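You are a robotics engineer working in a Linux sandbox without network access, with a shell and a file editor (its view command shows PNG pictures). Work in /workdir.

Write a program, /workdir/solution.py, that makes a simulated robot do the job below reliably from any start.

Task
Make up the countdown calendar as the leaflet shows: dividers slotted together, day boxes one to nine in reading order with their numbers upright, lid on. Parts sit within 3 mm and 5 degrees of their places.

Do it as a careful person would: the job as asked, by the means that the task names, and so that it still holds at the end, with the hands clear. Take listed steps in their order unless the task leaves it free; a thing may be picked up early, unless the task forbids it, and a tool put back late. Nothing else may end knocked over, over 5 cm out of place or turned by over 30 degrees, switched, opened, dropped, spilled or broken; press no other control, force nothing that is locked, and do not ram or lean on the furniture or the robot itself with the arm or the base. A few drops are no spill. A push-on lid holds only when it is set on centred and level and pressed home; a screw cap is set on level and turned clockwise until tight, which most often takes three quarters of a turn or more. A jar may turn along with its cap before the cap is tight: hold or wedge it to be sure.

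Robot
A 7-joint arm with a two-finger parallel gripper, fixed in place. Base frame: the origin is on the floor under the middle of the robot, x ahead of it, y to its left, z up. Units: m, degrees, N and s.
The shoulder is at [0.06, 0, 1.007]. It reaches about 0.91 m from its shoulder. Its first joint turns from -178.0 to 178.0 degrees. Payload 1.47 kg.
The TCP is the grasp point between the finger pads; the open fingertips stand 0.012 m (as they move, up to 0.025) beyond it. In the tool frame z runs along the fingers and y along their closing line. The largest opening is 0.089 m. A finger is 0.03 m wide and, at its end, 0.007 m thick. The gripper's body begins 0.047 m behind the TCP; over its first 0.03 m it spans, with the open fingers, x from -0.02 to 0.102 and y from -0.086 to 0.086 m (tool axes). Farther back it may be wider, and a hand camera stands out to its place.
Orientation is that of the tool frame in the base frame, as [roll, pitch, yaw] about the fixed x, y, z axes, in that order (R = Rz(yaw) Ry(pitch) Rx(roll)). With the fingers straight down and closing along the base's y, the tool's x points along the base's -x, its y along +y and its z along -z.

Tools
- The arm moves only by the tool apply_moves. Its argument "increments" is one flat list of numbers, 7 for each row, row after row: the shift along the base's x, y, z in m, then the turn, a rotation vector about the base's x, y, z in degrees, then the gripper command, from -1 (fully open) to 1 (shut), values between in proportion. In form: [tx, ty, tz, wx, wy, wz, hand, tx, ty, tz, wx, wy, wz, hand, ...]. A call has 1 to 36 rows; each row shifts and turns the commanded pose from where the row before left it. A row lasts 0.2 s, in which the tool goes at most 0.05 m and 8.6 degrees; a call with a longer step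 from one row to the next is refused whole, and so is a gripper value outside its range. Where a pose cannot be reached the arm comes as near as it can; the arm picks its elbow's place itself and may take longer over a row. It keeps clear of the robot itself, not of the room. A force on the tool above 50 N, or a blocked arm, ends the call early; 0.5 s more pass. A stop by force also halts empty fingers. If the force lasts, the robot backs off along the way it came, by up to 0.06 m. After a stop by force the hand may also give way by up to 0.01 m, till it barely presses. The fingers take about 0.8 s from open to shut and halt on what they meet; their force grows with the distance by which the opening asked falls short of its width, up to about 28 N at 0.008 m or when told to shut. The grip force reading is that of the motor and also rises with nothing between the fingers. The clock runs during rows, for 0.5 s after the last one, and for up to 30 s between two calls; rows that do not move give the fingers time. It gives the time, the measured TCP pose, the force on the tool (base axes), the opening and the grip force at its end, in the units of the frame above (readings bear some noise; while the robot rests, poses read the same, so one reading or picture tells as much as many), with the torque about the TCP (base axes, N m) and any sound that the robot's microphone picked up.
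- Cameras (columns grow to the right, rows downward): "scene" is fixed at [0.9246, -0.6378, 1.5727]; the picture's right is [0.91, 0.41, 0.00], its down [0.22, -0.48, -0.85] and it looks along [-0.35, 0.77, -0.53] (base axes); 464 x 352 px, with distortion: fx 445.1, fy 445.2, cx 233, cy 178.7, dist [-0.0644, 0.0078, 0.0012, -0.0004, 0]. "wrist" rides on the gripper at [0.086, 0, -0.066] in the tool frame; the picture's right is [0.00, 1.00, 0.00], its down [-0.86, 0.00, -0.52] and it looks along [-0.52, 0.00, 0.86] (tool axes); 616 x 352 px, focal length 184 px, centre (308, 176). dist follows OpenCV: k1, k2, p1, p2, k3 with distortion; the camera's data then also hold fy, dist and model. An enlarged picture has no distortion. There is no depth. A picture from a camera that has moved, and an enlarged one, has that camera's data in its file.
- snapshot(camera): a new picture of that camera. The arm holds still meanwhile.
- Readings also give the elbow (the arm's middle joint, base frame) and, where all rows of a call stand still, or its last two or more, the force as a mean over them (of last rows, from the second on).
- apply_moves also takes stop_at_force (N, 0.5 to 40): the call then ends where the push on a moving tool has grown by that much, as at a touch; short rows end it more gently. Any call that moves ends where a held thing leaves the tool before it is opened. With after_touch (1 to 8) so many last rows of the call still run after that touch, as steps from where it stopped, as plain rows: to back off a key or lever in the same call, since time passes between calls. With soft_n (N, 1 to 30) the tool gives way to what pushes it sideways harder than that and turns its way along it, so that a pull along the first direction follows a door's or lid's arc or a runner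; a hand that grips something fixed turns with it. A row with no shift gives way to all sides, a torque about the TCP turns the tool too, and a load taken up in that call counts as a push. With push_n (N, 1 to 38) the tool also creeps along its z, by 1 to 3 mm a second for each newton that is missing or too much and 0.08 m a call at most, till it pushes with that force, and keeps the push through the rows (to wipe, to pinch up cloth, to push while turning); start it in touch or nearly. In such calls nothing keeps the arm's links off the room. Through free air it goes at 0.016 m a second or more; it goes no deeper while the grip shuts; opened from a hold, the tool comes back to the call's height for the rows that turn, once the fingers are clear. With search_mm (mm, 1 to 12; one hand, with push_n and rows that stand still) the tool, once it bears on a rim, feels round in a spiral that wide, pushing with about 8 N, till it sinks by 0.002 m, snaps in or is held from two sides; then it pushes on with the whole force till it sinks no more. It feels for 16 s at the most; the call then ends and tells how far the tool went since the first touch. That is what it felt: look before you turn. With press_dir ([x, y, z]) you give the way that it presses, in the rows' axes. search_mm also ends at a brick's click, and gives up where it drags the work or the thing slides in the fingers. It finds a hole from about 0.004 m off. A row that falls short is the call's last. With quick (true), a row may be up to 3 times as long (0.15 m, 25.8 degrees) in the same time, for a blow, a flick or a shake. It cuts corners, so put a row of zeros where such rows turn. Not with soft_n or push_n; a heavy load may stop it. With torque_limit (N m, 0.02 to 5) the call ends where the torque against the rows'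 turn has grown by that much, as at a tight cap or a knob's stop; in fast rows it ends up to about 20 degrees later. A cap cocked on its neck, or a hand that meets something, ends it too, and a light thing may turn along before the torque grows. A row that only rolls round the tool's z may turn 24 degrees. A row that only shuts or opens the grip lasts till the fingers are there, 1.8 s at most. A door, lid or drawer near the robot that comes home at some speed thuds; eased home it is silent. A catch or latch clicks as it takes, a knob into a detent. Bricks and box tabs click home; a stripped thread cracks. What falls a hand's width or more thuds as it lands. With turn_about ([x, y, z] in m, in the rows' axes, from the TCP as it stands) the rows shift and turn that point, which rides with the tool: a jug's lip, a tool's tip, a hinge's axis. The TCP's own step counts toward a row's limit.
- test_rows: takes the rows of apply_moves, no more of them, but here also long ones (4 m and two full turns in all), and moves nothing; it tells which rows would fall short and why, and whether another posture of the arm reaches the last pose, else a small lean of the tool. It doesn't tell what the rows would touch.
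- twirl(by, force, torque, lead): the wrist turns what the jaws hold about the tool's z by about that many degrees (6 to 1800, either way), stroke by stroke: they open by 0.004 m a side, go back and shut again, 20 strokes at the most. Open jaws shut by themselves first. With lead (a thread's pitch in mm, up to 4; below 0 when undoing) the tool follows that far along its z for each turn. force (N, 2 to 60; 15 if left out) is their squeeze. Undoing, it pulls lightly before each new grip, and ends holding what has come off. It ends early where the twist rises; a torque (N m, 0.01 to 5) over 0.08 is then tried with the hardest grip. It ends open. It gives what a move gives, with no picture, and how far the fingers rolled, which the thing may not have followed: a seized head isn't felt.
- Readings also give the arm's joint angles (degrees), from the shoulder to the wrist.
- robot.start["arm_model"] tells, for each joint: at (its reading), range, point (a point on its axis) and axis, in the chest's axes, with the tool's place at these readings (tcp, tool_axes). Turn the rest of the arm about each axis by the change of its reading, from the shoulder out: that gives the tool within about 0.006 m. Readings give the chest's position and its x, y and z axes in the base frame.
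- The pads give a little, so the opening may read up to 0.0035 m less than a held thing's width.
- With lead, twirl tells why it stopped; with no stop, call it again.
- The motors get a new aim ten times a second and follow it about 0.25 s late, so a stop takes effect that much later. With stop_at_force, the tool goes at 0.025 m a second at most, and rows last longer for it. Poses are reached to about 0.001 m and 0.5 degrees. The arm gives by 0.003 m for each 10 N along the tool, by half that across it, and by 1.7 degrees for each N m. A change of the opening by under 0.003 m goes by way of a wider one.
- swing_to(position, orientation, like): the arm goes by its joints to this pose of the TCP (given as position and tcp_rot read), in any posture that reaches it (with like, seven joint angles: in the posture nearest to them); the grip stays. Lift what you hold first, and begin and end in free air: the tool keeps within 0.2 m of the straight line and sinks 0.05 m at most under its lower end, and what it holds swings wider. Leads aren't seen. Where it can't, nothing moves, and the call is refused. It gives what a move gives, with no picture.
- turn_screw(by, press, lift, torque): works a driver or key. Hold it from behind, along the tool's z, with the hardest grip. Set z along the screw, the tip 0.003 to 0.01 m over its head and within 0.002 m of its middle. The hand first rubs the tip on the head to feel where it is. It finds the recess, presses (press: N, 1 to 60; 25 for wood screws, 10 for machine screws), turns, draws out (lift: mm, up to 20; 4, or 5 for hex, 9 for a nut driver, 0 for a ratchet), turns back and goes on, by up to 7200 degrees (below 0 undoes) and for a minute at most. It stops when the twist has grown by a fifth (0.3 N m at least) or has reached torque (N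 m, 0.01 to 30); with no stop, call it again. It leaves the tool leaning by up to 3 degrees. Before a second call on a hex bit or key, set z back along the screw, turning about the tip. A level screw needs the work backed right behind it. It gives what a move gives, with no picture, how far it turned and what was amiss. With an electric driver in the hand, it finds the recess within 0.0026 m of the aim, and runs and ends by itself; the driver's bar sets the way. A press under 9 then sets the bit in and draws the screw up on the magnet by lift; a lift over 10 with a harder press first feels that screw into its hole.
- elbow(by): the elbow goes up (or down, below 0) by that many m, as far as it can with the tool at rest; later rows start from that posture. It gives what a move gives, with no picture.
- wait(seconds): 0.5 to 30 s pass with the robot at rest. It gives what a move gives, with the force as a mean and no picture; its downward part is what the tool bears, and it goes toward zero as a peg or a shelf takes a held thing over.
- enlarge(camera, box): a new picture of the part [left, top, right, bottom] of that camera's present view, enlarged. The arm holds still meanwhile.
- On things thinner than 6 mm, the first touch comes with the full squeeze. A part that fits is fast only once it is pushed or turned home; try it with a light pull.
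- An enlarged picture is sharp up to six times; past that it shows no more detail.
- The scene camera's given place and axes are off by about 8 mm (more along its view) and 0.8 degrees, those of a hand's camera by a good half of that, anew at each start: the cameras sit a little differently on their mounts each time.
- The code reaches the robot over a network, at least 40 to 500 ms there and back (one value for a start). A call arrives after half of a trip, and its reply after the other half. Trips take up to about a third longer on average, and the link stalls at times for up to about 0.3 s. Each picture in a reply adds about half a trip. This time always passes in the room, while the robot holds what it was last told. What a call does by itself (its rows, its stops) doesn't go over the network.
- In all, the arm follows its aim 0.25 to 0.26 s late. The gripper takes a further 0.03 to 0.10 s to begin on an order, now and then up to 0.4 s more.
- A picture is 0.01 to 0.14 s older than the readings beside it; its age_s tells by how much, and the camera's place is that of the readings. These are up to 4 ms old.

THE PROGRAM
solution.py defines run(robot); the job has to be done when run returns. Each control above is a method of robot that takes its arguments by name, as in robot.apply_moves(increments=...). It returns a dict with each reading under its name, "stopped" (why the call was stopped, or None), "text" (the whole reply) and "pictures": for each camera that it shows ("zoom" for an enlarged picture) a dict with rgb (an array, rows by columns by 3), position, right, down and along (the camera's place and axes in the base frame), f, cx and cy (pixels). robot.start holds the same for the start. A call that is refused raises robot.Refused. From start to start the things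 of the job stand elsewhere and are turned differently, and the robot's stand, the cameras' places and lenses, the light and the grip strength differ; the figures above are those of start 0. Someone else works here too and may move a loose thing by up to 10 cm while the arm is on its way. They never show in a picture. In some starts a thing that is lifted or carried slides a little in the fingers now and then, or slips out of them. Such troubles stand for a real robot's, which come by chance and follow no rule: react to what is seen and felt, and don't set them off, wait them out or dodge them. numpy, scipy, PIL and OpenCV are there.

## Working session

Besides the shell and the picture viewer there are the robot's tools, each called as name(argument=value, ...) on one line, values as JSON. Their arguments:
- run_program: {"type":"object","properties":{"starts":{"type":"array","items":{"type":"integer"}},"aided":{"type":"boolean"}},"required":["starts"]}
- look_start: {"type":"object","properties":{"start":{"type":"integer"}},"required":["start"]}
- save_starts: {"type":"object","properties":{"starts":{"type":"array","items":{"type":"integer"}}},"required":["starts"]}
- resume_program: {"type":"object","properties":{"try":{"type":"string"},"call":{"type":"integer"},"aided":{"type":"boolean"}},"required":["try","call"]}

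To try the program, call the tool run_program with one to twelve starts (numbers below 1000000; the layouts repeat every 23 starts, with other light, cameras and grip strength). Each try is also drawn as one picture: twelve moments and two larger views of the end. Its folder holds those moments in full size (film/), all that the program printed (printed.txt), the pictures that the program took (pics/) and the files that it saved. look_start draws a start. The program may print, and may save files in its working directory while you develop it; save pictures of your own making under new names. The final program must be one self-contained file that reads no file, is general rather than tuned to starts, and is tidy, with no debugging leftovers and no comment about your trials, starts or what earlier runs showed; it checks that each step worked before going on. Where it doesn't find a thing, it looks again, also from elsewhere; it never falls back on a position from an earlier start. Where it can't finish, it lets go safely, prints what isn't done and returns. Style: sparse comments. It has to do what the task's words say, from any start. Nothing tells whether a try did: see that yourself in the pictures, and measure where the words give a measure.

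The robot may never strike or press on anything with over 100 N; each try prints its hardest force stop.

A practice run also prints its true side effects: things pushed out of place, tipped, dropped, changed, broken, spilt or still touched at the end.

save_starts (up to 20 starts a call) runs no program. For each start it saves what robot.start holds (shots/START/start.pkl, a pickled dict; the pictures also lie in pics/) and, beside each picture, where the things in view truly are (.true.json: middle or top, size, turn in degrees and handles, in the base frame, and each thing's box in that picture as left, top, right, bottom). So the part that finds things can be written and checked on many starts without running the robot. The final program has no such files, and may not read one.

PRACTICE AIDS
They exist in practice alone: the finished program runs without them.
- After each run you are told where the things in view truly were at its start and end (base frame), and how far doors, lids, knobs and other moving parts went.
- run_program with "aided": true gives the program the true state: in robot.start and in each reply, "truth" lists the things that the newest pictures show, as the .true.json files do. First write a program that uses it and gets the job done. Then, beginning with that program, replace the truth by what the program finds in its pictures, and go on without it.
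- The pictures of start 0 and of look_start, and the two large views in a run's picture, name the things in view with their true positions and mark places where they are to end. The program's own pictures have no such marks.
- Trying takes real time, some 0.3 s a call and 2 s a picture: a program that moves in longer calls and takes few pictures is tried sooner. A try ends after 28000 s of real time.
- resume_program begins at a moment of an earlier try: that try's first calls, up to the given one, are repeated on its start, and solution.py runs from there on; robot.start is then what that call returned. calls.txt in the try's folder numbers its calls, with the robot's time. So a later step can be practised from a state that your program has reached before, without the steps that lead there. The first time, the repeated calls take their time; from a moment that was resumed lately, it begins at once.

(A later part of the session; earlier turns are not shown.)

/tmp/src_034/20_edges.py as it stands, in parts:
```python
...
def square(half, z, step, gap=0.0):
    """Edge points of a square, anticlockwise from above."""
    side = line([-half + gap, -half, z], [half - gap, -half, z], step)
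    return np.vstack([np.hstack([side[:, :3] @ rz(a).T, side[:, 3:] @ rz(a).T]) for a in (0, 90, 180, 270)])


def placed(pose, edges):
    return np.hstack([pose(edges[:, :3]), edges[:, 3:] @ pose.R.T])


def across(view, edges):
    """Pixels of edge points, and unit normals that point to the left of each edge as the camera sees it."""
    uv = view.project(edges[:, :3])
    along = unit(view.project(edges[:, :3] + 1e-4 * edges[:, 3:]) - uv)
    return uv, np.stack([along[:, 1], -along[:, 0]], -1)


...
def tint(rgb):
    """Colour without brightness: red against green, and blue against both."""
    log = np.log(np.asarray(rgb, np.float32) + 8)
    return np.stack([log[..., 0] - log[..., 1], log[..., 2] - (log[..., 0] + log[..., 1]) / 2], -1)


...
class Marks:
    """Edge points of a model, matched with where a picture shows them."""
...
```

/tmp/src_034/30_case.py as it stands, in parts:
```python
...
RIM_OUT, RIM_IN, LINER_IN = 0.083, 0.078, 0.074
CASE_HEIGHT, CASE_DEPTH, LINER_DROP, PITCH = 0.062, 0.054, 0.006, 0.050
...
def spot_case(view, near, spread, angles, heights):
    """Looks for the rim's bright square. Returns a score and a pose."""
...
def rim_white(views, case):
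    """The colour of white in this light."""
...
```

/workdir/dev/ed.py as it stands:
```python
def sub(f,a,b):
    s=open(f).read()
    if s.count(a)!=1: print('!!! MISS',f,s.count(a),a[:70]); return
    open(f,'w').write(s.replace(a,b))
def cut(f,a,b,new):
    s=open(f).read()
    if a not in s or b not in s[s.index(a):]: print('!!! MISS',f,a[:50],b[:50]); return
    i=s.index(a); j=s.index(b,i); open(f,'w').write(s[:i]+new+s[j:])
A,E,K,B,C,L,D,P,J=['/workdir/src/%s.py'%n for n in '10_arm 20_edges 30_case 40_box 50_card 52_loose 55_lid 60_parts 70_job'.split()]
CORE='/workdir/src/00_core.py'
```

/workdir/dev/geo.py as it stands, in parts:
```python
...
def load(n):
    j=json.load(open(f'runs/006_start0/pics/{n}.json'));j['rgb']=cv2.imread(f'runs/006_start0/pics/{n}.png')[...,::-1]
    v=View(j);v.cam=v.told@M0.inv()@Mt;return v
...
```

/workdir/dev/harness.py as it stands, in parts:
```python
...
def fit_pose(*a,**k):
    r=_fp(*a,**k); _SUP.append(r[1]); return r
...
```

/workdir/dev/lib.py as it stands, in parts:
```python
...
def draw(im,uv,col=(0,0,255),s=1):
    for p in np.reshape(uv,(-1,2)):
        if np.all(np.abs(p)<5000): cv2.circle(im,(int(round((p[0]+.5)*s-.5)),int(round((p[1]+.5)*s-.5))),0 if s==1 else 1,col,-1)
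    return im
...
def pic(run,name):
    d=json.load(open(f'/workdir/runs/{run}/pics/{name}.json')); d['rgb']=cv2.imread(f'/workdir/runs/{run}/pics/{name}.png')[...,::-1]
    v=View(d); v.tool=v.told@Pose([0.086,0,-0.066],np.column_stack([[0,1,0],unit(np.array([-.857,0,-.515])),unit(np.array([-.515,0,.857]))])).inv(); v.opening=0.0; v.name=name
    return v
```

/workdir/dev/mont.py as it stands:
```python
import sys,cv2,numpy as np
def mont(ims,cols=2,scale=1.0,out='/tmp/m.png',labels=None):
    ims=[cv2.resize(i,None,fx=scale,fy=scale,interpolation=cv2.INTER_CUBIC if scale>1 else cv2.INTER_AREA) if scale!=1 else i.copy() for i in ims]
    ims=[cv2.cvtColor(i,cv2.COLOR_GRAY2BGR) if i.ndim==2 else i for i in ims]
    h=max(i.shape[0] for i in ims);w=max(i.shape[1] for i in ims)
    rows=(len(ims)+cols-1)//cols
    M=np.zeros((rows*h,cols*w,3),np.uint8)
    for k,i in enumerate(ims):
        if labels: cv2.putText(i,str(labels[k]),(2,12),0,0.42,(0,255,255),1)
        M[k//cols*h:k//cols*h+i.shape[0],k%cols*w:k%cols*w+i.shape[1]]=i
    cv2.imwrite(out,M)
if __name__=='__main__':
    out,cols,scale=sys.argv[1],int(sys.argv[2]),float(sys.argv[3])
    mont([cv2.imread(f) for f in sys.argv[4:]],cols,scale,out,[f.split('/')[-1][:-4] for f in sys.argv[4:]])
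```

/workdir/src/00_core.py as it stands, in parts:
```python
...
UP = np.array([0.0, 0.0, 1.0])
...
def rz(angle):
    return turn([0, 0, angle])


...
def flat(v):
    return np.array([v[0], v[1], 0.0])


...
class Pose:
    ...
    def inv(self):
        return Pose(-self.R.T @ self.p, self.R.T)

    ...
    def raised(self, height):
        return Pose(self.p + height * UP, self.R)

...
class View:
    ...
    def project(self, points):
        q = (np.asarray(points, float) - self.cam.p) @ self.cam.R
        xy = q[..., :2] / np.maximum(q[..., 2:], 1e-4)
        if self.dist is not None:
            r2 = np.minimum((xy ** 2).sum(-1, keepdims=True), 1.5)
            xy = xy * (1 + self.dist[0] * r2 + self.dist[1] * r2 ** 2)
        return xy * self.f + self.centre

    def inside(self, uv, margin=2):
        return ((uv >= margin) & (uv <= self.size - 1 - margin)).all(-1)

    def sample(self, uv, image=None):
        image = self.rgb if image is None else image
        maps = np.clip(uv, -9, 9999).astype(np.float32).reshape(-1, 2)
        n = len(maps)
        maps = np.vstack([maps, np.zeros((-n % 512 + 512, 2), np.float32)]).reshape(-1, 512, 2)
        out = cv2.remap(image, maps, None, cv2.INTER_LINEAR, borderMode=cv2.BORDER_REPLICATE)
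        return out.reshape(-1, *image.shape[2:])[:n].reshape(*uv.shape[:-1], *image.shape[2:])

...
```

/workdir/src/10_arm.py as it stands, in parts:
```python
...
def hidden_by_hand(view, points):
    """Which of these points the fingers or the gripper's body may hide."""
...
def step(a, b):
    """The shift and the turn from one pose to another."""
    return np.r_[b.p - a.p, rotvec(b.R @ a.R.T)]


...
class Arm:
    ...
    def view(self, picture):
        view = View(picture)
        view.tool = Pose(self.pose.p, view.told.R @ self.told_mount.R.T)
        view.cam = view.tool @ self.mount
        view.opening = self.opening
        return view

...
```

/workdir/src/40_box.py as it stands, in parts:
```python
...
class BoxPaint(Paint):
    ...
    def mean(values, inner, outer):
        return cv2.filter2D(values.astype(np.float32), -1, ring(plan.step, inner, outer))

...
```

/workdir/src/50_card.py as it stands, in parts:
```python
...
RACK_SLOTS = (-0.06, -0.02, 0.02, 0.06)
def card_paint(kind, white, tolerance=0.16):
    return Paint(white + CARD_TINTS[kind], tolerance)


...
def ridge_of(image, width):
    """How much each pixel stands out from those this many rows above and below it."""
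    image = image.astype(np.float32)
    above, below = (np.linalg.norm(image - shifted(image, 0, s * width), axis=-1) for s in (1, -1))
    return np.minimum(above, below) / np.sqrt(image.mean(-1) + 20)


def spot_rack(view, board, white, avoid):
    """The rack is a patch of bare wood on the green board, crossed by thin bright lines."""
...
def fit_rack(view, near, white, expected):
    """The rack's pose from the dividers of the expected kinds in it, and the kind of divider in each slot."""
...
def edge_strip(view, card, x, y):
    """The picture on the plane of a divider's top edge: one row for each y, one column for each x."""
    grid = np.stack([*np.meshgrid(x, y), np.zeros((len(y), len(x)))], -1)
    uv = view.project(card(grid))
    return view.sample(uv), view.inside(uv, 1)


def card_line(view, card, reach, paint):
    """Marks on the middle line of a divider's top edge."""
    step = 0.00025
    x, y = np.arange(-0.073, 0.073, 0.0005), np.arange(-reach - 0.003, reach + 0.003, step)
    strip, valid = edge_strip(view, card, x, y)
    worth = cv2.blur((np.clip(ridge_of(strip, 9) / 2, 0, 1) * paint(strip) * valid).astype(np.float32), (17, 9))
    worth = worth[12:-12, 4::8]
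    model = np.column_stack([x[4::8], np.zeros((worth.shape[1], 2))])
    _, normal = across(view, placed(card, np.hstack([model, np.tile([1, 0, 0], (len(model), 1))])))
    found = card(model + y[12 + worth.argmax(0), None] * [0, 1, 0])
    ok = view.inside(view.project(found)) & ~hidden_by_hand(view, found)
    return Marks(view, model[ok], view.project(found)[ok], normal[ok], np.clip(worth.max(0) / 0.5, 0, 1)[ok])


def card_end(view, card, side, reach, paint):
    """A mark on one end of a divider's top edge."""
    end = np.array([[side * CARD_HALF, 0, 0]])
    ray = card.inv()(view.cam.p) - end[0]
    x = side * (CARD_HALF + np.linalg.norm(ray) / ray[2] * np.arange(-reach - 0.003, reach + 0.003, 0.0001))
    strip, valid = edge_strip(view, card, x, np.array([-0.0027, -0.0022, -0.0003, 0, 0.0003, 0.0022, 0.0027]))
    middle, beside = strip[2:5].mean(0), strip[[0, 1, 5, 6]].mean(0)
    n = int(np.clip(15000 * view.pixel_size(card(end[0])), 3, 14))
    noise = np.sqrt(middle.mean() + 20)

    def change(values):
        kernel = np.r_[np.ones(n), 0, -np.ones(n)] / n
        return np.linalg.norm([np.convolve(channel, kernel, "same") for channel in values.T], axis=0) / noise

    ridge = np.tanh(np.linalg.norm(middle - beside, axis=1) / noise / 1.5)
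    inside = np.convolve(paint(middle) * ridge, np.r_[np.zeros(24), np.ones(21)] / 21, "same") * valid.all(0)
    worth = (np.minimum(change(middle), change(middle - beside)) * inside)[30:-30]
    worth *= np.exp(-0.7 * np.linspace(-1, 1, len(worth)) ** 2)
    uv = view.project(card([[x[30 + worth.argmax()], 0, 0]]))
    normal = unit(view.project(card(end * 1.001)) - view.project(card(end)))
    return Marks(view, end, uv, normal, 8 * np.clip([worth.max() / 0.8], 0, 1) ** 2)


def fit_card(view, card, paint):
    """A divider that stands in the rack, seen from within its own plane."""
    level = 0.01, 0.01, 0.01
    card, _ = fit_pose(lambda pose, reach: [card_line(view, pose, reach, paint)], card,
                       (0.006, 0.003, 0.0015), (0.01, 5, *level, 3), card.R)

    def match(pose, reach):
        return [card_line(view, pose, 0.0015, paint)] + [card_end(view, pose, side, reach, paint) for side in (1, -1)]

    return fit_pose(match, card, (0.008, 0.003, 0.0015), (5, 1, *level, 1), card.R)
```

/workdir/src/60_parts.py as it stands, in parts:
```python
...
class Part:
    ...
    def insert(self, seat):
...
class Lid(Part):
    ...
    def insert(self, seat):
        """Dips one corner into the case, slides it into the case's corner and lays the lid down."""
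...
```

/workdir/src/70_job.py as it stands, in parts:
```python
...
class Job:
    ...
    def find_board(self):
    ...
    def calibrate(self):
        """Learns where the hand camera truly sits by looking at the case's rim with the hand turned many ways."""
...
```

```bash
cd /workdir && grep -n "def calibrate" -A60 src/30_case.py; grep -n "class View" -A50 src/00_core.py; grep -n "def look" -B14 -A26 src/10_arm.py; cat runs/056_start126/pics/040_zoom.json
```

```text
91:def calibrate(views, mount, case):
92-    """The camera's true mount and the case's pose, from pictures of the rim taken with the hand turned many ways."""
93-    marks = []
94-    for view in views:
95-        _, pose = spot_case(view, case, 0.035, (-3, -1, 1, 3), np.arange(-0.02, 0.021, 0.005))
96-        pose, support = fit_case(view, pose, (5, 5, 5, 1, 1, 2))
97-        if support > 0.45:
98-            marks.append(rim_marks(view, pose, 0.001))
99-    if len(marks) < 4:
100-        raise Setback("the case's rim was not seen often enough to calibrate the camera")
101-    weight = np.concatenate([m.weight for m in marks])
102-
103-    def changed(x):
104-        return mount @ Pose(x[:3] / 1000, turn(x[3:6])), case.moved(x[6:9] / 1000, [0, 0, x[9]])
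105-
106-    def residuals(x):
107-        trial_mount, trial_case = changed(x)
108-        for m in marks:
109-            m.view.cam = m.view.tool @ trial_mount
110-        return np.concatenate([m.errors(trial_case) for m in marks]), weight
111-
112-    for scale in (10, 3, 1, 0.4, 0.4):
113-        x, errors = solve(residuals, 10, scale, [10] * 3 + [2] * 3 + [20] * 3 + [5])
114-        mount, case = changed(x)
115-    for view in views:
116-        view.cam = view.tool @ mount
117-    return mount, case, float(np.median(np.abs(errors)))
118-
119-
120-def rim_white(views, case):
121-    """The colour of white in this light."""
122-    points = case(square((RIM_OUT + RIM_IN) / 2, 0, 0.004)[:, :3])
123-    colours = []
124-    for view in views:
125-        uv = view.project(points)
126-        colours.append(view.sample(uv[view.inside(uv) & ~hidden_by_hand(view, points)]))
127-    colours = np.vstack(colours)
128-    level = colours.max(1)
129-    return np.median(tint(colours[level <= max(240, np.percentile(level, 15))]), 0)
130-
131-
132-def label_share(view, case, white):
133-    """The share of the case's front wall that shows red."""
134-    x, z = np.meshgrid(np.linspace(-0.062, 0.062, 32), np.linspace(-0.044, -0.016, 8))
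135-    points = case(np.column_stack([x.ravel(), np.full(x.size, -RIM_OUT), z.ravel()]))
136-    colour = tint(view.sample(view.project(points))) - white
137-    return float(np.mean((colour[:, 0] > 0.4) & (colour[:, 0] > -0.9 * colour[:, 1])))
109:class View:
110-    """A picture and the pose of the camera that took it."""
111-
112-    def __init__(self, picture, tool=None):
113-        self.rgb = np.asarray(picture["rgb"]).astype(np.float32)
114-        self.size = np.array(self.rgb.shape[1::-1])
115-        self.f = np.array([picture["f"], picture.get("fy", picture["f"])])
116-        self.centre = np.array([picture["cx"], picture["cy"]]) - 0.5
117-        self.dist = picture.get("dist")
118-        axes = np.column_stack([picture[k] for k in ("right", "down", "along")])
119-        self.told = Pose(picture["position"], Rotation.from_matrix(axes).as_matrix())
120-        self.cam, self.tool = self.told, tool
121-
122-    def project(self, points):
123-        q = (np.asarray(points, float) - self.cam.p) @ self.cam.R
124-        xy = q[..., :2] / np.maximum(q[..., 2:], 1e-4)
125-        if self.dist is not None:
126-            r2 = np.minimum((xy ** 2).sum(-1, keepdims=True), 1.5)
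127-            xy = xy * (1 + self.dist[0] * r2 + self.dist[1] * r2 ** 2)
128-        return xy * self.f + self.centre
129-
130-    def inside(self, uv, margin=2):
131-        return ((uv >= margin) & (uv <= self.size - 1 - margin)).all(-1)
132-
133-    def sample(self, uv, image=None):
134-        image = self.rgb if image is None else image
135-        maps = np.clip(uv, -9, 9999).astype(np.float32).reshape(-1, 2)
136-        n = len(maps)
137-        maps = np.vstack([maps, np.zeros((-n % 512 + 512, 2), np.float32)]).reshape(-1, 512, 2)
138-        out = cv2.remap(image, maps, None, cv2.INTER_LINEAR, borderMode=cv2.BORDER_REPLICATE)
139-        return out.reshape(-1, *image.shape[2:])[:n].reshape(*uv.shape[:-1], *image.shape[2:])
140-
141-    def pixel_size(self, point):
142-        return float((point - self.cam.p) @ self.cam.R[:, 2] / self.f[0])
143-
144-    def on_plane(self, uv, z):
145-        uv = np.asarray(uv, float)
146-        rays = np.concatenate([(uv - self.centre) / self.f, np.ones((*uv.shape[:-1], 1))], -1) @ self.cam.R.T
147-        return self.cam.p + rays * ((z - self.cam.p[2]) / rays[..., 2:])
224-
225-    def torque(self):
226-        return np.mean([self.take(self.robot.wait(seconds=0.5))["ft_torque"] for _ in range(3)], 0)
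227-
228-    def set_grip(self, grip):
229-        self.move(grip=grip, rest=1)
230-
231-    def view(self, picture):
232-        view = View(picture)
233-        view.tool = Pose(self.pose.p, view.told.R @ self.told_mount.R.T)
234-        view.cam = view.tool @ self.mount
235-        view.opening = self.opening
236-        return view
237-
238:    def look(self, points=None, margin=6):
239-        """A picture of the hand camera, enlarged round the points if there are any."""
240-        if points is not None:
241-            frame = View(self.wide)
242-            frame.cam = self.pose @ self.mount
243-            uv = frame.project(points)
244-            low, high = np.clip(uv.min(0) - margin, 0, frame.size), np.clip(uv.max(0) + margin, 0, frame.size)
245-            scale = max(((high - low) / frame.size).max(), 1 / 6)
246-            if scale < 0.85:
247-                half = frame.size * scale / 2
248-                middle = np.clip((low + high) / 2, half, frame.size - half)
249-                box = [int(round(x)) for x in (*(middle - half), *(middle + half))]
250-                return self.view(self.robot.enlarge(camera="wrist", box=box)["pictures"]["zoom"])
251-        return self.view(self.robot.snapshot(camera="wrist")["pictures"]["wrist"])
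{"position": [0.222, 0.6239, 0.905], "right": [0.7039, 0.7103, 0.0026], "down": [0.6063, -0.6027, 0.5189], "along": [0.37, -0.3637, -0.8548], "f": 259.2, "cx": 308.7, "cy": 248.1, "age_s": 0.108}
```

```bash
cd /workdir && cat > dev/t_conf.py <<'E'
import sys; sys.path.insert(0,'/workdir/dev')
from lib import *
def names(run):
    fs=sorted(glob.glob(f'/workdir/runs/{run}/pics/*.png'),key=lambda f:int(f.split('/')[-1].split('_')[0]))[2:]
    calls=[l.split() for l in open(f'/workdir/runs/{run}/calls.txt')]
    pc=[int(c[0]) for c in calls if c[3] in('enlarge','snapshot')]
    return {c:os.path.basename(f)[:-4] for c,f in zip(pc,fs)},[c[3] for c in calls]
def setup(run):
    f=f'/tmp/cal_{run}.pkl'
    N,calls=names(run); L=list(N.values())
    V=[pic(run,n) for n in L[:9]]
    if os.path.exists(f):
        m,c,b=[Pose(*x) for x in pickle.load(open(f,'rb'))]
        for v in V: v.cam=v.tool@m
    else:
        b,_=find_board(V[:3],0.748,np.array([0.06,0,1.007]))
        s,c=max((spot_case(v,Pose(flat(v.cam.p)+0.81*UP,b.R) if i!=1 else b.raised(CASE_HEIGHT),0.17,range(0,90,3),np.arange(-0.02,0.021,0.01)) for i,v in enumerate(V[:3])),key=lambda f:f[0])
        m,c,e=calibrate(V[3:]+V[:3],V[0].tool.inv()@V[0].told,c)
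        pickle.dump([(x.p,x.R) for x in (m,c,b)],open(f,'wb'))
    return N,calls,V,m,c,b
def get(run,n,m):
    v=pic(run,n); v.cam=v.tool@m; v.opening=0.016; return v
if __name__=='__main__':
    run='056_start126'
    N,calls,V,m,c,b=setup(run); white=rim_white(V[3:],c); print(white)
    for k in (32,55,77,101,122,146,207,230,251,273,295,318):
        v=get(run,N[k],m); p=Pose([0.258,0.587,0.788] if k<200 else [0.314,0.644,0.788],rz(-44.5))
        paint=card_paint('brown',white)
        q,s=fit_card(v,p,paint); ends=[card_end(v,q,side,0.0015,paint).weight[0] for side in(1,-1)]
        x=np.linspace(-0.074,0.074,9); col=v.sample(v.project(q(np.column_stack([x,0*x,0*x]))))
        print(k,round(s,2),np.round(ends,2),(q.p*1000).round(1),np.median(tint(col)-white,0),paint(col),col.max(1).round())
E
python3 dev/t_conf.py
```

```text
[ 0.   -0.12]
32 0.42 [8. 0.] [255.9 585.2 788. ] [ 0.25 -0.41] [0.01 0.98 1.   1.   1.   0.7  0.01 1.   1.  ] [ 72. 192. 147. 142. 145. 106.  96. 217. 191.]
55 0.46 [0. 8.] [255.1 585.8 788. ] [ 0.26 -0.45] [1.   1.   0.11 0.9  0.81 0.94 0.99 1.   0.01] [138. 132. 112. 121. 129. 144. 167. 155.  92.]
77 0.6 [0. 0.] [253.7 583.2 788. ] [ 0.22 -0.34] [0.01 0.97 1.   1.   1.   0.98 0.02 0.01 0.01] [ 57. 183. 149. 155. 164. 159.  70.  79.  67.]
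101 0.59 [0.   0.01] [254. 583. 788.] [ 0.25 -0.43] [0.03 0.01 0.78 0.98 0.98 1.   0.98 1.   0.01] [ 55.  36. 111. 146. 160. 162. 150. 237.  91.]
122 0.4 [8. 0.] [255.8 585.3 788. ] [ 0.25 -0.42] [0.01 0.97 1.   1.   1.   0.78 0.02 1.   0.98] [ 71. 181. 150. 142. 137. 103. 101. 209. 158.]
146 0.5 [0. 8.] [255.5 585.  788. ] [ 0.26 -0.43] [1.   0.99 0.34 0.72 0.69 0.96 1.   1.   0.01] [104. 116. 115. 107. 120. 139. 158. 216.  82.]
207 0.56 [0. 8.] [313.3 643.8 788. ] [ 0.24 -0.45] [1.   0.97 0.63 0.19 0.96 1.   0.98 0.72 0.  ] [114. 128. 138. 142. 149. 140. 139. 238. 117.]
230 0.54 [0.   0.01] [311.7 642.4 788. ] [ 0.2  -0.32] [0.01 0.85 1.   1.   0.99 0.93 0.1  0.01 0.01] [ 60. 153. 133. 145. 147. 158.  74. 110. 130.]
251 0.68 [8. 0.] [313.2 643.7 788. ] [ 0.24 -0.4 ] [0.01 0.96 1.   1.   1.   0.6  0.76 1.   1.  ] [ 70. 155. 147. 160. 168. 140. 161. 229. 237.]
273 0.56 [0. 8.] [313.5 643.5 788. ] [ 0.23 -0.43] [1.   1.   0.66 0.43 0.98 1.   0.99 0.79 0.  ] [115. 127. 154. 144. 146. 140. 142. 243. 117.]
295 0.43 [0. 0.] [311.9 642.9 788. ] [ 0.21 -0.37] [0.01 0.88 1.   1.   1.   1.   0.09 0.01 0.01] [ 59. 163. 131. 142. 143. 148.  73. 105. 127.]
318 0.63 [8. 0.] [312.9 643.6 788. ] [ 0.23 -0.4 ] [0.01 0.93 1.   1.   1.   0.79 0.43 1.   1.  ] [ 64. 153. 131. 147. 150. 122. 134. 200. 210.]
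```

```bash
cd /workdir && cat > /tmp/t.py <<'E'
import sys; sys.path.insert(0,'/workdir/dev')
from t_conf import *
run='056_start126'
N,calls,V,m,c,b=setup(run); white=rim_white(V[3:],c)
print(c.p*1000,c.yaw,b.p, m.p*1000, step(V[0].tool.inv()@V[0].told,m)*[1000,1000,1000,1,1,1])
ims=[]
for v in V:
    im=bgr(v); draw(im,v.project(c(square(RIM_OUT,0,0.004)[:,:3]))); ims.append(im)
cv2.imwrite('/tmp/m.png',np.vstack([np.hstack(ims[i:i+3]) for i in(0,3,6)]))
E
python3 /tmp/t.py
```

```text
[332.38 397.7  809.73] 36.156574654791456 [0.38 0.4  0.75] [ 91.73  -1.2  -70.37] [ 5.73 -1.2  -4.37 -0.23 -0.13 -0.18]
```

View /tmp/m.png

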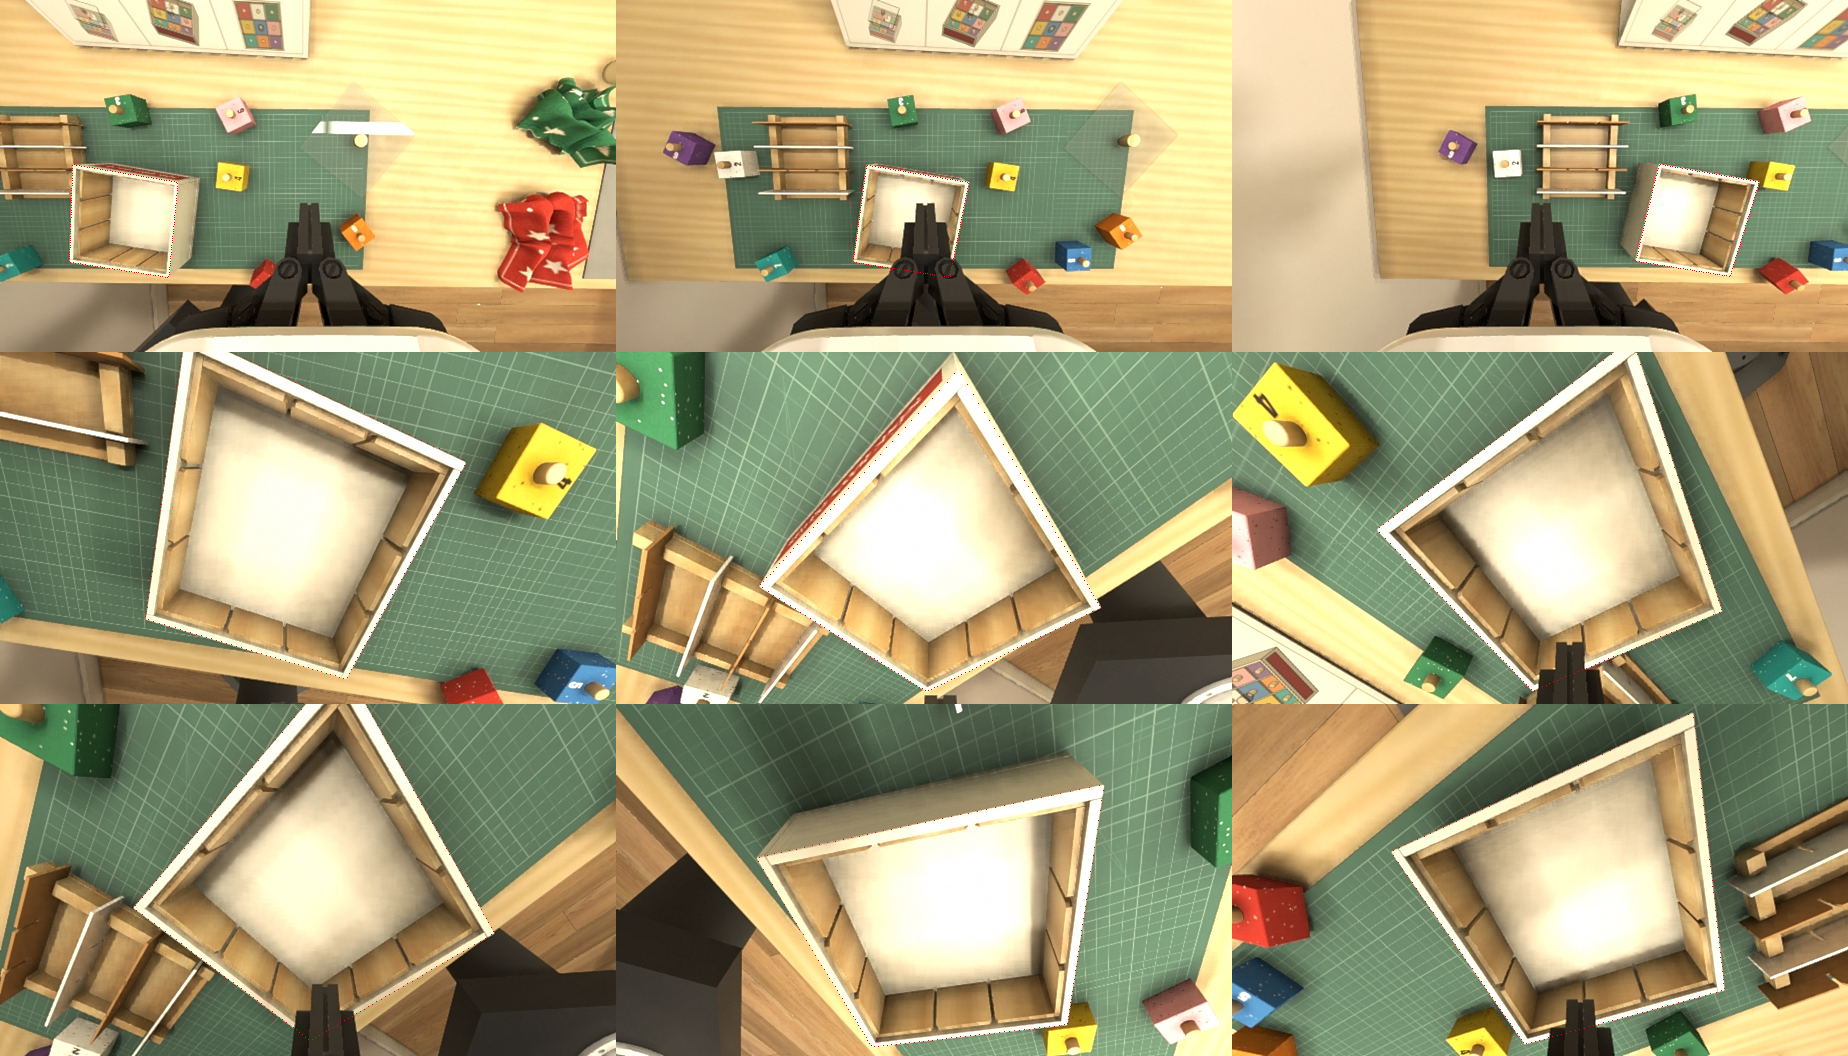

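```bash
cd /workdir && cat > /tmp/t.py <<'E'
import sys; sys.path.insert(0,'/workdir/dev')
from t_conf import *
run='056_start126'
N,calls,V,m,c,b=setup(run); white=rim_white(V[3:],c)
ims=[]
for k in (32,55,77,146):
    v=get(run,N[k],m); p=Pose([0.258,0.587,0.788] if k<200 else [0.314,0.644,0.788],rz(-44.5))
    paint=card_paint('brown',white)
    q,s=fit_card(v,p,paint)
    im=cv2.resize(bgr(v),None,fx=3,fy=3,interpolation=cv2.INTER_CUBIC)
    x=np.linspace(-0.077,0.077,30); P=np.column_stack([x,0*x,0*x])
    draw(im,v.project(p(P)),(255,0,0),3); draw(im,v.project(q(P)),(0,0,255),3); ims.append(im[:,760:1090])
cv2.imwrite('/tmp/m.png',np.hstack(ims))
E
python3 /tmp/t.py
```

```text
(no output)
```

View /tmp/m.png

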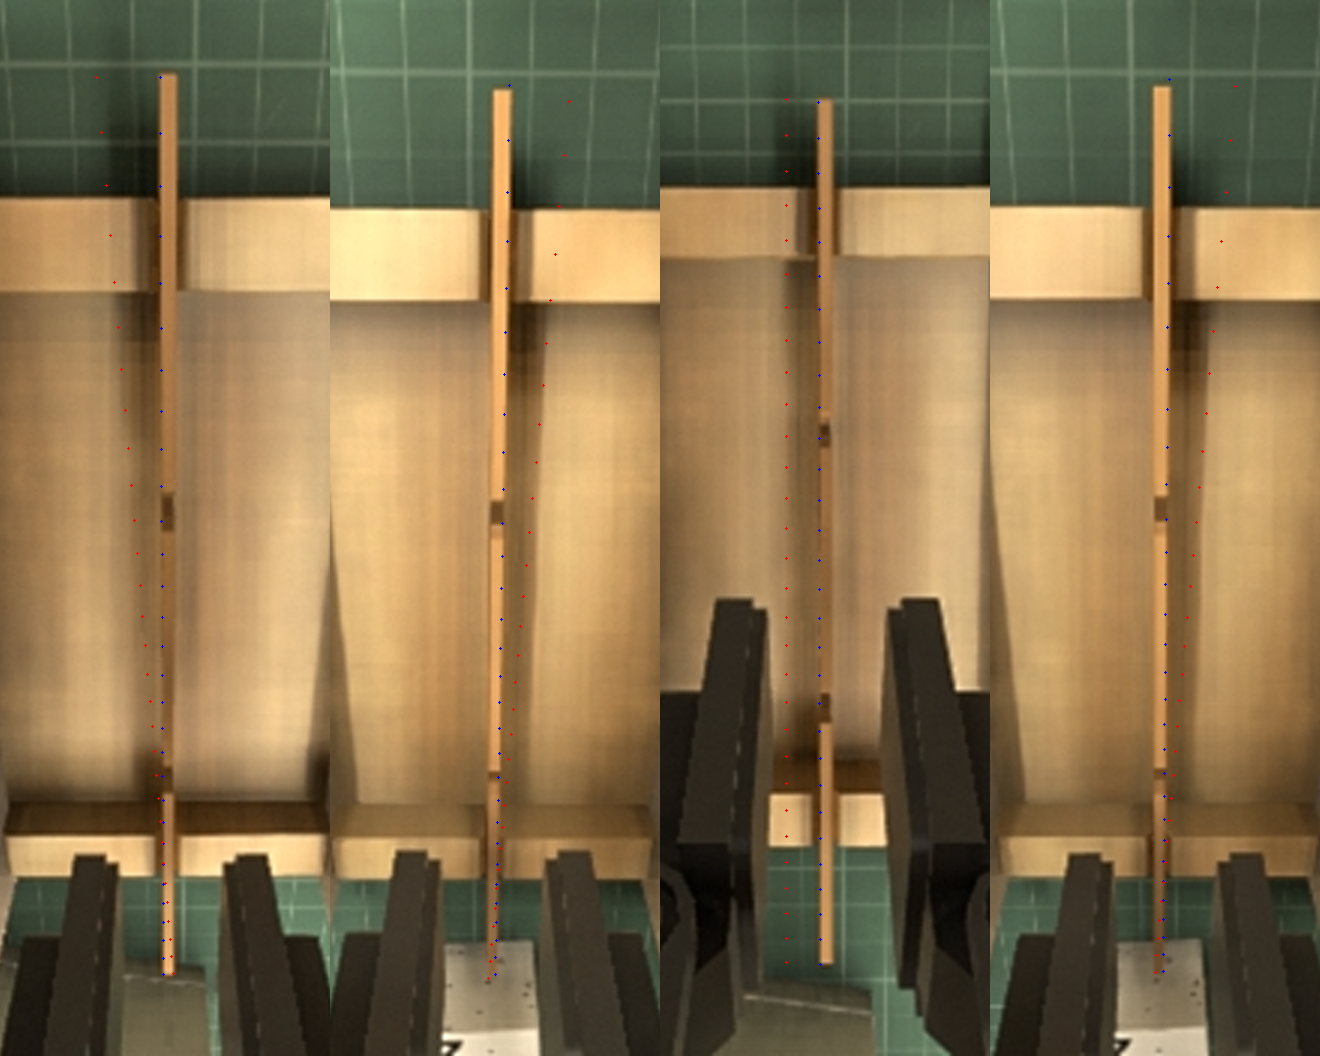

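```bash
cd /workdir && nproc && cp src/50_card.py /tmp/old_card.py && cat > /tmp/e.py <<'E'
exec(open('/workdir/dev/ed.py').read())
s=open('/workdir/src/50_card.py').read()
a=s.index('def card_line('); b=s.index('def card_end(')
s=s[:a]+'''def edge_likeness(view, card, reach, paint):
    """Places along and across a divider, and how much each looks like the middle line of its top edge."""
    x, y = np.arange(-0.073, 0.073, 0.0005), np.arange(-reach - 0.003, reach + 0.0031, 0.00025)
    strip, valid = edge_strip(view, card, x, y)
    worth = cv2.blur((np.clip(ridge_of(strip, 9) / 2, 0, 1) * paint(strip) * valid).astype(np.float32), (17, 9))
    return x[4::8], y[12:-12], worth[12:-12, 4::8]


def rough_card(view, card, paint):
    """A divider's shadow on the rack looks much like its top edge, so the ends that overhang the rack count most."""
    x, y, worth = edge_likeness(view, card, 0.006, paint)
    ends = np.array(list(product(range(len(y)), repeat=2)))
    lines = worth[np.linspace(*ends.T, len(x), axis=1).round().astype(int), np.arange(len(x))]
    left, right = y[ends[np.argmax(lines.mean(1) + lines[:, [0, 1, -2, -1]].mean(1))]]
    return card @ Pose([0, (left + right) / 2, 0], rz(np.degrees((right - left) / np.ptp(x))))


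def card_line(view, card, paint):
    """Marks on the middle line of a divider's top edge."""
    x, y, worth = edge_likeness(view, card, 0.001, paint)
    model = np.column_stack([x, np.zeros((len(x), 2))])
    _, normal = across(view, placed(card, np.hstack([model, np.tile([1, 0, 0], (len(model), 1))])))
    found = card(model + y[worth.argmax(0), None] * [0, 1, 0])
    ok = view.inside(view.project(found)) & ~hidden_by_hand(view, found)
    return Marks(view, model[ok], view.project(found)[ok], normal[ok], np.clip(worth.max(0) / 0.5, 0, 1)[ok])


'''+s[b:]
a=s.index('def fit_card(')
s=s[:a]+'''def fit_card(view, card, paint):
    """A divider that stands in the rack, seen from within its own plane."""
    def match(pose, reach):
        return [card_line(view, pose, paint)] + [card_end(view, pose, side, reach, paint) for side in (1, -1)]

    card = rough_card(view, card, paint)
    return fit_pose(match, card, (0.008, 0.003, 0.0015), (5, 1, 0.01, 0.01, 0.01, 1), card.R)
'''
open('/workdir/src/50_card.py','w').write(s)
E
python3 /tmp/e.py; grep -n "card_line\|fit_card(" src/*.py
cat > dev/t_conf2.py <<'E'
import os; os.environ['OMP_NUM_THREADS']='1'; os.environ['OPENBLAS_NUM_THREADS']='1'
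import sys; sys.path.insert(0,'/workdir/dev')
from t_conf import *
cv2.setNumThreads(1)
def collect(run):
    f=f'/tmp/conf_{run}.pkl'
    if os.path.exists(f): return pickle.load(open(f,'rb'))
    try: N,calls,V,m,c,b=setup(run)
    except Exception as e: print(run,e); return []
    white=rim_white(V[3:],c); b=Pose(flat(b.p)+(c.p[2]-CASE_HEIGHT)*UP,b.R); L=list(N.values()); rack=None; out=[]
    for n in L[10:14]:
        v=get(run,n,m); v.opening=0
        if v.cam.p[2]<0.97: continue
        _,near=spot_rack(v,b,white,c); r,k,w=fit_rack(v,near,white,{'brown','grey'})
        if None not in k and w>1.5: rack,kinds=r,k
    if rack is None: print(run,'no rack'); return []
    for n in L[10:100]:
        v=get(run,n,m); t=rack.inv()@v.tool
        i=np.argmin(np.abs(np.array(RACK_SLOTS)-t.p[1]))
        if abs(t.p[0])<0.06 and abs(t.p[1]-RACK_SLOTS[i])<0.012 and t.p[2]<0.07 and abs(t.R[1,1])>0.99:
            p=rack@Pose([0,RACK_SLOTS[i],0]); out.append((run,n,(m.p,m.R),(p.p,p.R),kinds[i],white))
    pickle.dump(out,open(f,'wb')); return out
if __name__=='__main__':
    from multiprocessing import Pool
    R=[os.path.basename(d) for d in sorted(glob.glob('/workdir/runs/034*')+glob.glob('/workdir/runs/05[3-9]*'))]
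    with Pool(os.cpu_count()) as P: X=P.map(collect,R,1)
    print([len(x) for x in X]); pickle.dump(sum(X,[]),open('/tmp/conf_all.pkl','wb'))
E
time timeout 500 python3 dev/t_conf2.py
```

```text
2
src/50_card.py:105:def card_line(view, card, paint):
src/50_card.py:138:def fit_card(view, card, paint):
src/50_card.py:141:        return [card_line(view, pose, paint)] + [card_end(view, pose, side, reach, paint) for side in (1, -1)]
src/60_parts.py:279:        pose, support = fit_card(view, pose, self.paint)
034_start101 OpenCV(4.12.0) :-1: error: (-5:Bad argument) in function 'warpAffine'
> Overload resolution failed:
>  - Can't parse 'dsize'. Expected sequence length 2, got 0
>  - Can't parse 'dsize'. Expected sequence length 2, got 0

034_start103 OpenCV(4.12.0) :-1: error: (-5:Bad argument) in function 'warpAffine'
> Overload resolution failed:
>  - Can't parse 'dsize'. Expected sequence length 2, got 0
>  - Can't parse 'dsize'. Expected sequence length 2, got 0

034_start105 OpenCV(4.12.0) :-1: error: (-5:Bad argument) in function 'warpAffine'
> Overload resolution failed:
>  - Can't parse 'dsize'. Expected sequence length 2, got 0
>  - Can't parse 'dsize'. Expected sequence length 2, got 0

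034_start107 OpenCV(4.12.0) :-1: error: (-5:Bad argument) in function 'warpAffine'
> Overload resolution failed:
>  - Can't parse 'dsize'. Expected sequence length 2, got 0
>  - Can't parse 'dsize'. Expected sequence length 2, got 0

034_start108 OpenCV(4.12.0) :-1: error: (-5:Bad argument) in function 'warpAffine'
> Overload resolution failed:
>  - Can't parse 'dsize'. Expected sequence length 2, got 0
>  - Can't parse 'dsize'. Expected sequence length 2, got 0

034_start110 OpenCV(4.12.0) :-1: error: (-5:Bad argument) in function 'warpAffine'
> Overload resolution failed:
>  - Can't parse 'dsize'. Expected sequence length 2, got 0
>  - Can't parse 'dsize'. Expected sequence length 2, got 0

034_start100 OpenCV(4.12.0) :-1: error: (-5:Bad argument) in function 'warpAffine'
> Overload resolution failed:
>  - Can't parse 'dsize'. Expected sequence length 2, got 0
>  - Can't parse 'dsize'. Expected sequence length 2, got 0

034_start102 OpenCV(4.12.0) :-1: error: (-5:Bad argument) in function 'warpAffine'
> Overload resolution failed:
>  - Can't parse 'dsize'. Expected sequence length 2, got 0
>  - Can't parse 'dsize'. Expected sequence length 2, got 0

034_start104 OpenCV(4.12.0) :-1: error: (-5:Bad argument) in function 'warpAffine'
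> Overload resolution failed:
>  - Can't parse 'dsize'. Expected sequence length 2, got 0
>  - Can't parse 'dsize'. Expected sequence length 2, got 0

034_start106 OpenCV(4.12.0) :-1: error: (-5:Bad argument) in function 'warpAffine'
> Overload resolution failed:
>  - Can't parse 'dsize'. Expected sequence length 2, got 0
>  - Can't parse 'dsize'. Expected sequence length 2, got 0

034_start109 OpenCV(4.12.0) :-1: error: (-5:Bad argument) in function 'warpAffine'
> Overload resolution failed:
>  - Can't parse 'dsize'. Expected sequence length 2, got 0
>  - Can't parse 'dsize'. Expected sequence length 2, got 0

034_start111 OpenCV(4.12.0) :-1: error: (-5:Bad argument) in function 'warpAffine'
> Overload resolution failed:
>  - Can't parse 'dsize'. Expected sequence length 2, got 0
>  - Can't parse 'dsize'. Expected sequence length 2, got 0

[0, 0, 0, 0, 0, 0, 0, 0, 0, 0, 0, 0, 4, 4, 4, 4, 4, 4, 4, 4, 4, 4, 4, 4, 4, 4, 5, 4, 4, 4, 4, 4, 4, 5, 4, 11, 4, 4, 4, 4, 4, 4, 4]
real	2m3.302s
user	3m49.998s
sys	0m2.534s
```

```bash
cd /workdir && ls runs/034_start101/pics | head -3; cat > dev/t_conf3.py <<'E'
import sys; sys.path.insert(0,'/workdir/dev')
from t_conf import *
import lib
O=dict(vars(lib)); exec(open('/tmp/old_card.py').read(),O)
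X=pickle.load(open('/tmp/conf_all.pkl','rb')); rng=np.random.default_rng(0)
def conf(f,v,p,paint):
    q,s=f(v,p,paint); return q,s,min(card_end(v,q,side,0.0015,paint).weight[0] for side in(1,-1))
D=[];S=[];bad=[0,0];n=0
for run,name,m,p,kind,white in X:
    v=get(run,name,Pose(*m)); p=Pose(*p); paint=card_paint(kind,white)
    o=conf(O['fit_card'],v,p,paint); w=conf(fit_card,v,p,paint); ok=lambda r:r[1]>0.5 and r[2]>0.5
    d=o[0].inv()@w[0]; e=np.r_[d.p[:2]*1000,d.yaw]
    if ok(o) and ok(w): D.append(e)
    if not ok(o) or not ok(w) or np.abs(e).max()>0.4: print(run,name,kind,np.round(o[1:],2),np.round(w[1:],2),e)
    if ok(w):
        S.append(w[1:])
        for _ in range(3):
            s=w[0]@Pose(rng.uniform(-1,1,3)*[0.005,0.003,0],rz(rng.uniform(-2,2))); n+=1
            for j,f in enumerate((O['fit_card'],fit_card)):
                r=conf(f,v,s,paint); bad[j]+=not ok(r) or np.linalg.norm(r[0].p-w[0].p)>0.0007
print(np.abs(D).max(0),np.std(D,0),np.percentile(S,[0,5,50],axis=0),bad,n)
E
python3 dev/t_conf3.py
```

```text
053_start114 079_zoom brown [0.73 0.  ] [0.73 8.  ] [-0.49  1.85 -1.76]
054_start126 040_zoom brown [0.42 0.  ] [0.75 8.  ] [ 0.89  3.63 -3.81]
054_start126 113_zoom brown [0.68 0.  ] [0.74 8.  ] [-0.42  1.88 -1.84]
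054_start134 040_zoom brown [0.67 0.  ] [0.93 8.  ] [-0.19  2.13 -1.99]
054_start134 087_zoom brown [0.6 0. ] [0.98 8.  ] [-0.05  3.13  2.94]
056_start126 040_zoom brown [0.42 0.  ] [0.66 8.  ] [-0.22  3.85 -3.74]
056_start126 096_zoom brown [0.64 0.  ] [0.65 0.48] [ 1.15  7.5  -0.2 ]
056_start126 149_zoom brown [0.56 0.  ] [0.65 8.  ] [-0.32  6.74 -0.01]
056_start126 219_zoom brown [0.54 0.22] [0.63 0.  ] [ 0.09  1.07 -0.88]
056_start126 243_zoom brown [0.55 0.  ] [0.78 8.  ] [0.24 2.2  1.99]
056_start126 268_zoom brown [0.54 0.  ] [0.59 8.  ] [0.98 4.16 0.36]
056_start126 290_zoom brown [0.68 0.  ] [0.64 0.  ] [ 0.07  3.39 -3.26]
056_start126 314_zoom brown [0.56 0.  ] [0.81 8.  ] [0.01 2.32 2.04]
056_start134 039_zoom brown [0.58 0.  ] [0.92 8.  ] [-0.67  2.23 -2.  ]
056_start134 082_zoom brown [0.55 0.  ] [0.95 8.  ] [ 8.93  1.72 -2.31]
[0.07 0.07 0.13] [0.01 0.02 0.03] [[0.59 8.  ]
 [0.75 8.  ]
 [0.97 8.  ]] [np.int64(38), np.int64(0)] 390ls: cannot access 'runs/034_start101/pics': No such file or directory
```

```bash
cd /workdir && cat > /tmp/t.py <<'E'
import sys; sys.path.insert(0,'/workdir/dev')
from t_conf import *
X=pickle.load(open('/tmp/conf_all.pkl','rb')); ims=[]
for run,name,m,p,kind,white in X:
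  if (run,name[:3]) in [('056_start126','096'),('056_start126','219'),('056_start126','290'),('056_start134','082')]:
    v=get(run,name,Pose(*m)); p=Pose(*p); paint=card_paint(kind,white)
    q,s=fit_card(v,p,paint); print((p.inv()@q).p*1000,(p.inv()@q).yaw,p.p*1000,p.yaw)
    im=cv2.resize(bgr(v),None,fx=3,fy=3,interpolation=cv2.INTER_CUBIC)
    x=np.linspace(-0.077,0.077,30); P=np.column_stack([x,0*x,0*x])
    draw(im,v.project(p(P)),(255,0,0),3); draw(im,v.project(q(P)),(0,0,255),3); ims.append(im[:,760:1090])
cv2.imwrite('/tmp/m.png',np.hstack(ims))
E
python3 /tmp/t.py
```

```text
[0.87 0.08 0.  ] -0.5959334296566381 [258.6  588.76 787.73] -44.50000000000002
[0.58 1.03 0.  ] -1.3154089834465763 [314.68 645.82 787.73] -44.50000000000002
[0.65 0.84 0.  ] -1.1274306400926564 [314.68 645.82 787.73] -44.50000000000002
[0.15 0.59 0.  ] -0.008112793516586598 [349.39 682.13 787.78] -45.0
```

View /tmp/m.png

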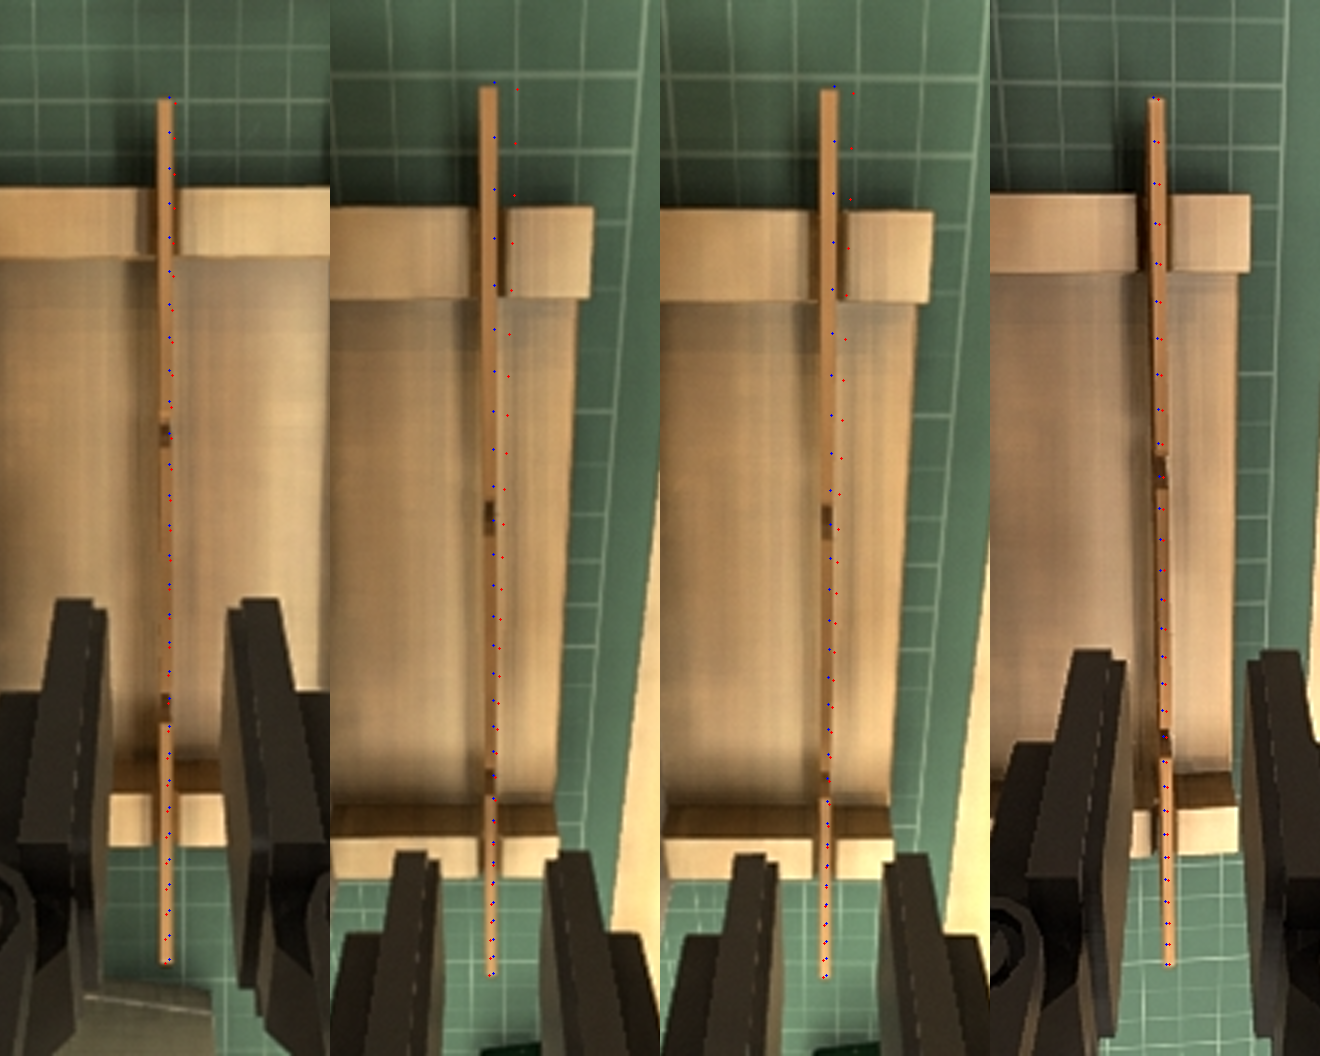

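```bash
cd /workdir && python3 - <<'E'
f='/workdir/src/50_card.py'
s=open(f).read()
s=s.replace('''def rough_card(view, card, paint):
    """A divider's shadow on the rack looks much like its top edge, so the ends that overhang the rack count most."""
''','''def edge_trust(x):
    """Shadows and grain on the rack look much like a divider's top edge, so the ends that overhang it count most."""
    return np.where(np.abs(x) > 0.064, 12, 1)


def rough_card(view, card, paint):
''')
s=s.replace("np.argmax(lines.mean(1) + lines[:, [0, 1, -2, -1]].mean(1))","np.argmax(lines @ edge_trust(x))")
s=s.replace('''    return Marks(view, model[ok], view.project(found)[ok], normal[ok], np.clip(worth.max(0) / 0.5, 0, 1)[ok])
''','''    weight = np.clip(worth.max(0) / 0.5, 0, 1) * edge_trust(x)
    return Marks(view, model[ok], view.project(found)[ok], normal[ok], weight[ok])
''')
open(f,'w').write(s)
E
python3 dev/t_conf3.py; python3 /tmp/t.py
```

```text
053_start112 170_zoom grey [0.79 8.  ] [0.57 8.  ] [-0.05  0.8   0.54]
053_start114 079_zoom brown [0.73 0.  ] [0.72 8.  ] [-0.49  1.83 -1.64]
054_start126 040_zoom brown [0.42 0.  ] [0.72 8.  ] [ 0.88  3.55 -3.8 ]
054_start126 113_zoom brown [0.68 0.  ] [0.71 8.  ] [-0.42  1.8  -1.73]
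054_start134 040_zoom brown [0.67 0.  ] [0.93 8.  ] [-0.19  2.12 -1.98]
054_start134 087_zoom brown [0.6 0. ] [0.98 8.  ] [-0.05  3.13  2.96]
056_start126 040_zoom brown [0.42 0.  ] [0.64 8.  ] [-0.21  3.89 -3.62]
056_start126 096_zoom brown [0.64 0.  ] [0.6 8. ] [0.83 7.17 0.65]
056_start126 149_zoom brown [0.56 0.  ] [0.67 8.  ] [-0.41  6.76  0.13]
056_start126 219_zoom brown [0.54 0.22] [0.63 8.  ] [-0.04 -0.44  0.45]
056_start126 243_zoom brown [0.55 0.  ] [0.78 8.  ] [0.24 2.13 1.93]
056_start126 268_zoom brown [0.54 0.  ] [0.62 8.  ] [1.01 4.26 0.42]
056_start126 290_zoom brown [0.68 0.  ] [0.67 8.  ] [-0.24  2.17 -2.04]
056_start126 314_zoom brown [0.56 0.  ] [0.85 8.  ] [0.01 2.18 1.98]
056_start134 039_zoom brown [0.58 0.  ] [0.92 8.  ] [-0.67  2.21 -2.  ]
056_start134 082_zoom brown [0.55 0.  ] [0.95 8.  ] [ 8.94  1.71 -2.28]
[0.07 0.8  0.54] [0.01 0.09 0.09] [[0.57 8.  ]
 [0.67 8.  ]
 [0.96 8.  ]] [np.int64(47), np.int64(0)] 399
[ 0.55 -0.24  0.  ] 0.2537743406232513 [258.6  588.76 787.73] -44.50000000000002
[ 0.44 -0.47  0.  ] 0.011635382136740677 [314.68 645.82 787.73] -44.50000000000002
[ 0.39 -0.39  0.  ] 0.09517648200046584 [314.68 645.82 787.73] -44.50000000000002
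[0.15 0.58 0.  ] 0.023542496141452825 [349.39 682.13 787.78] -45.0
```

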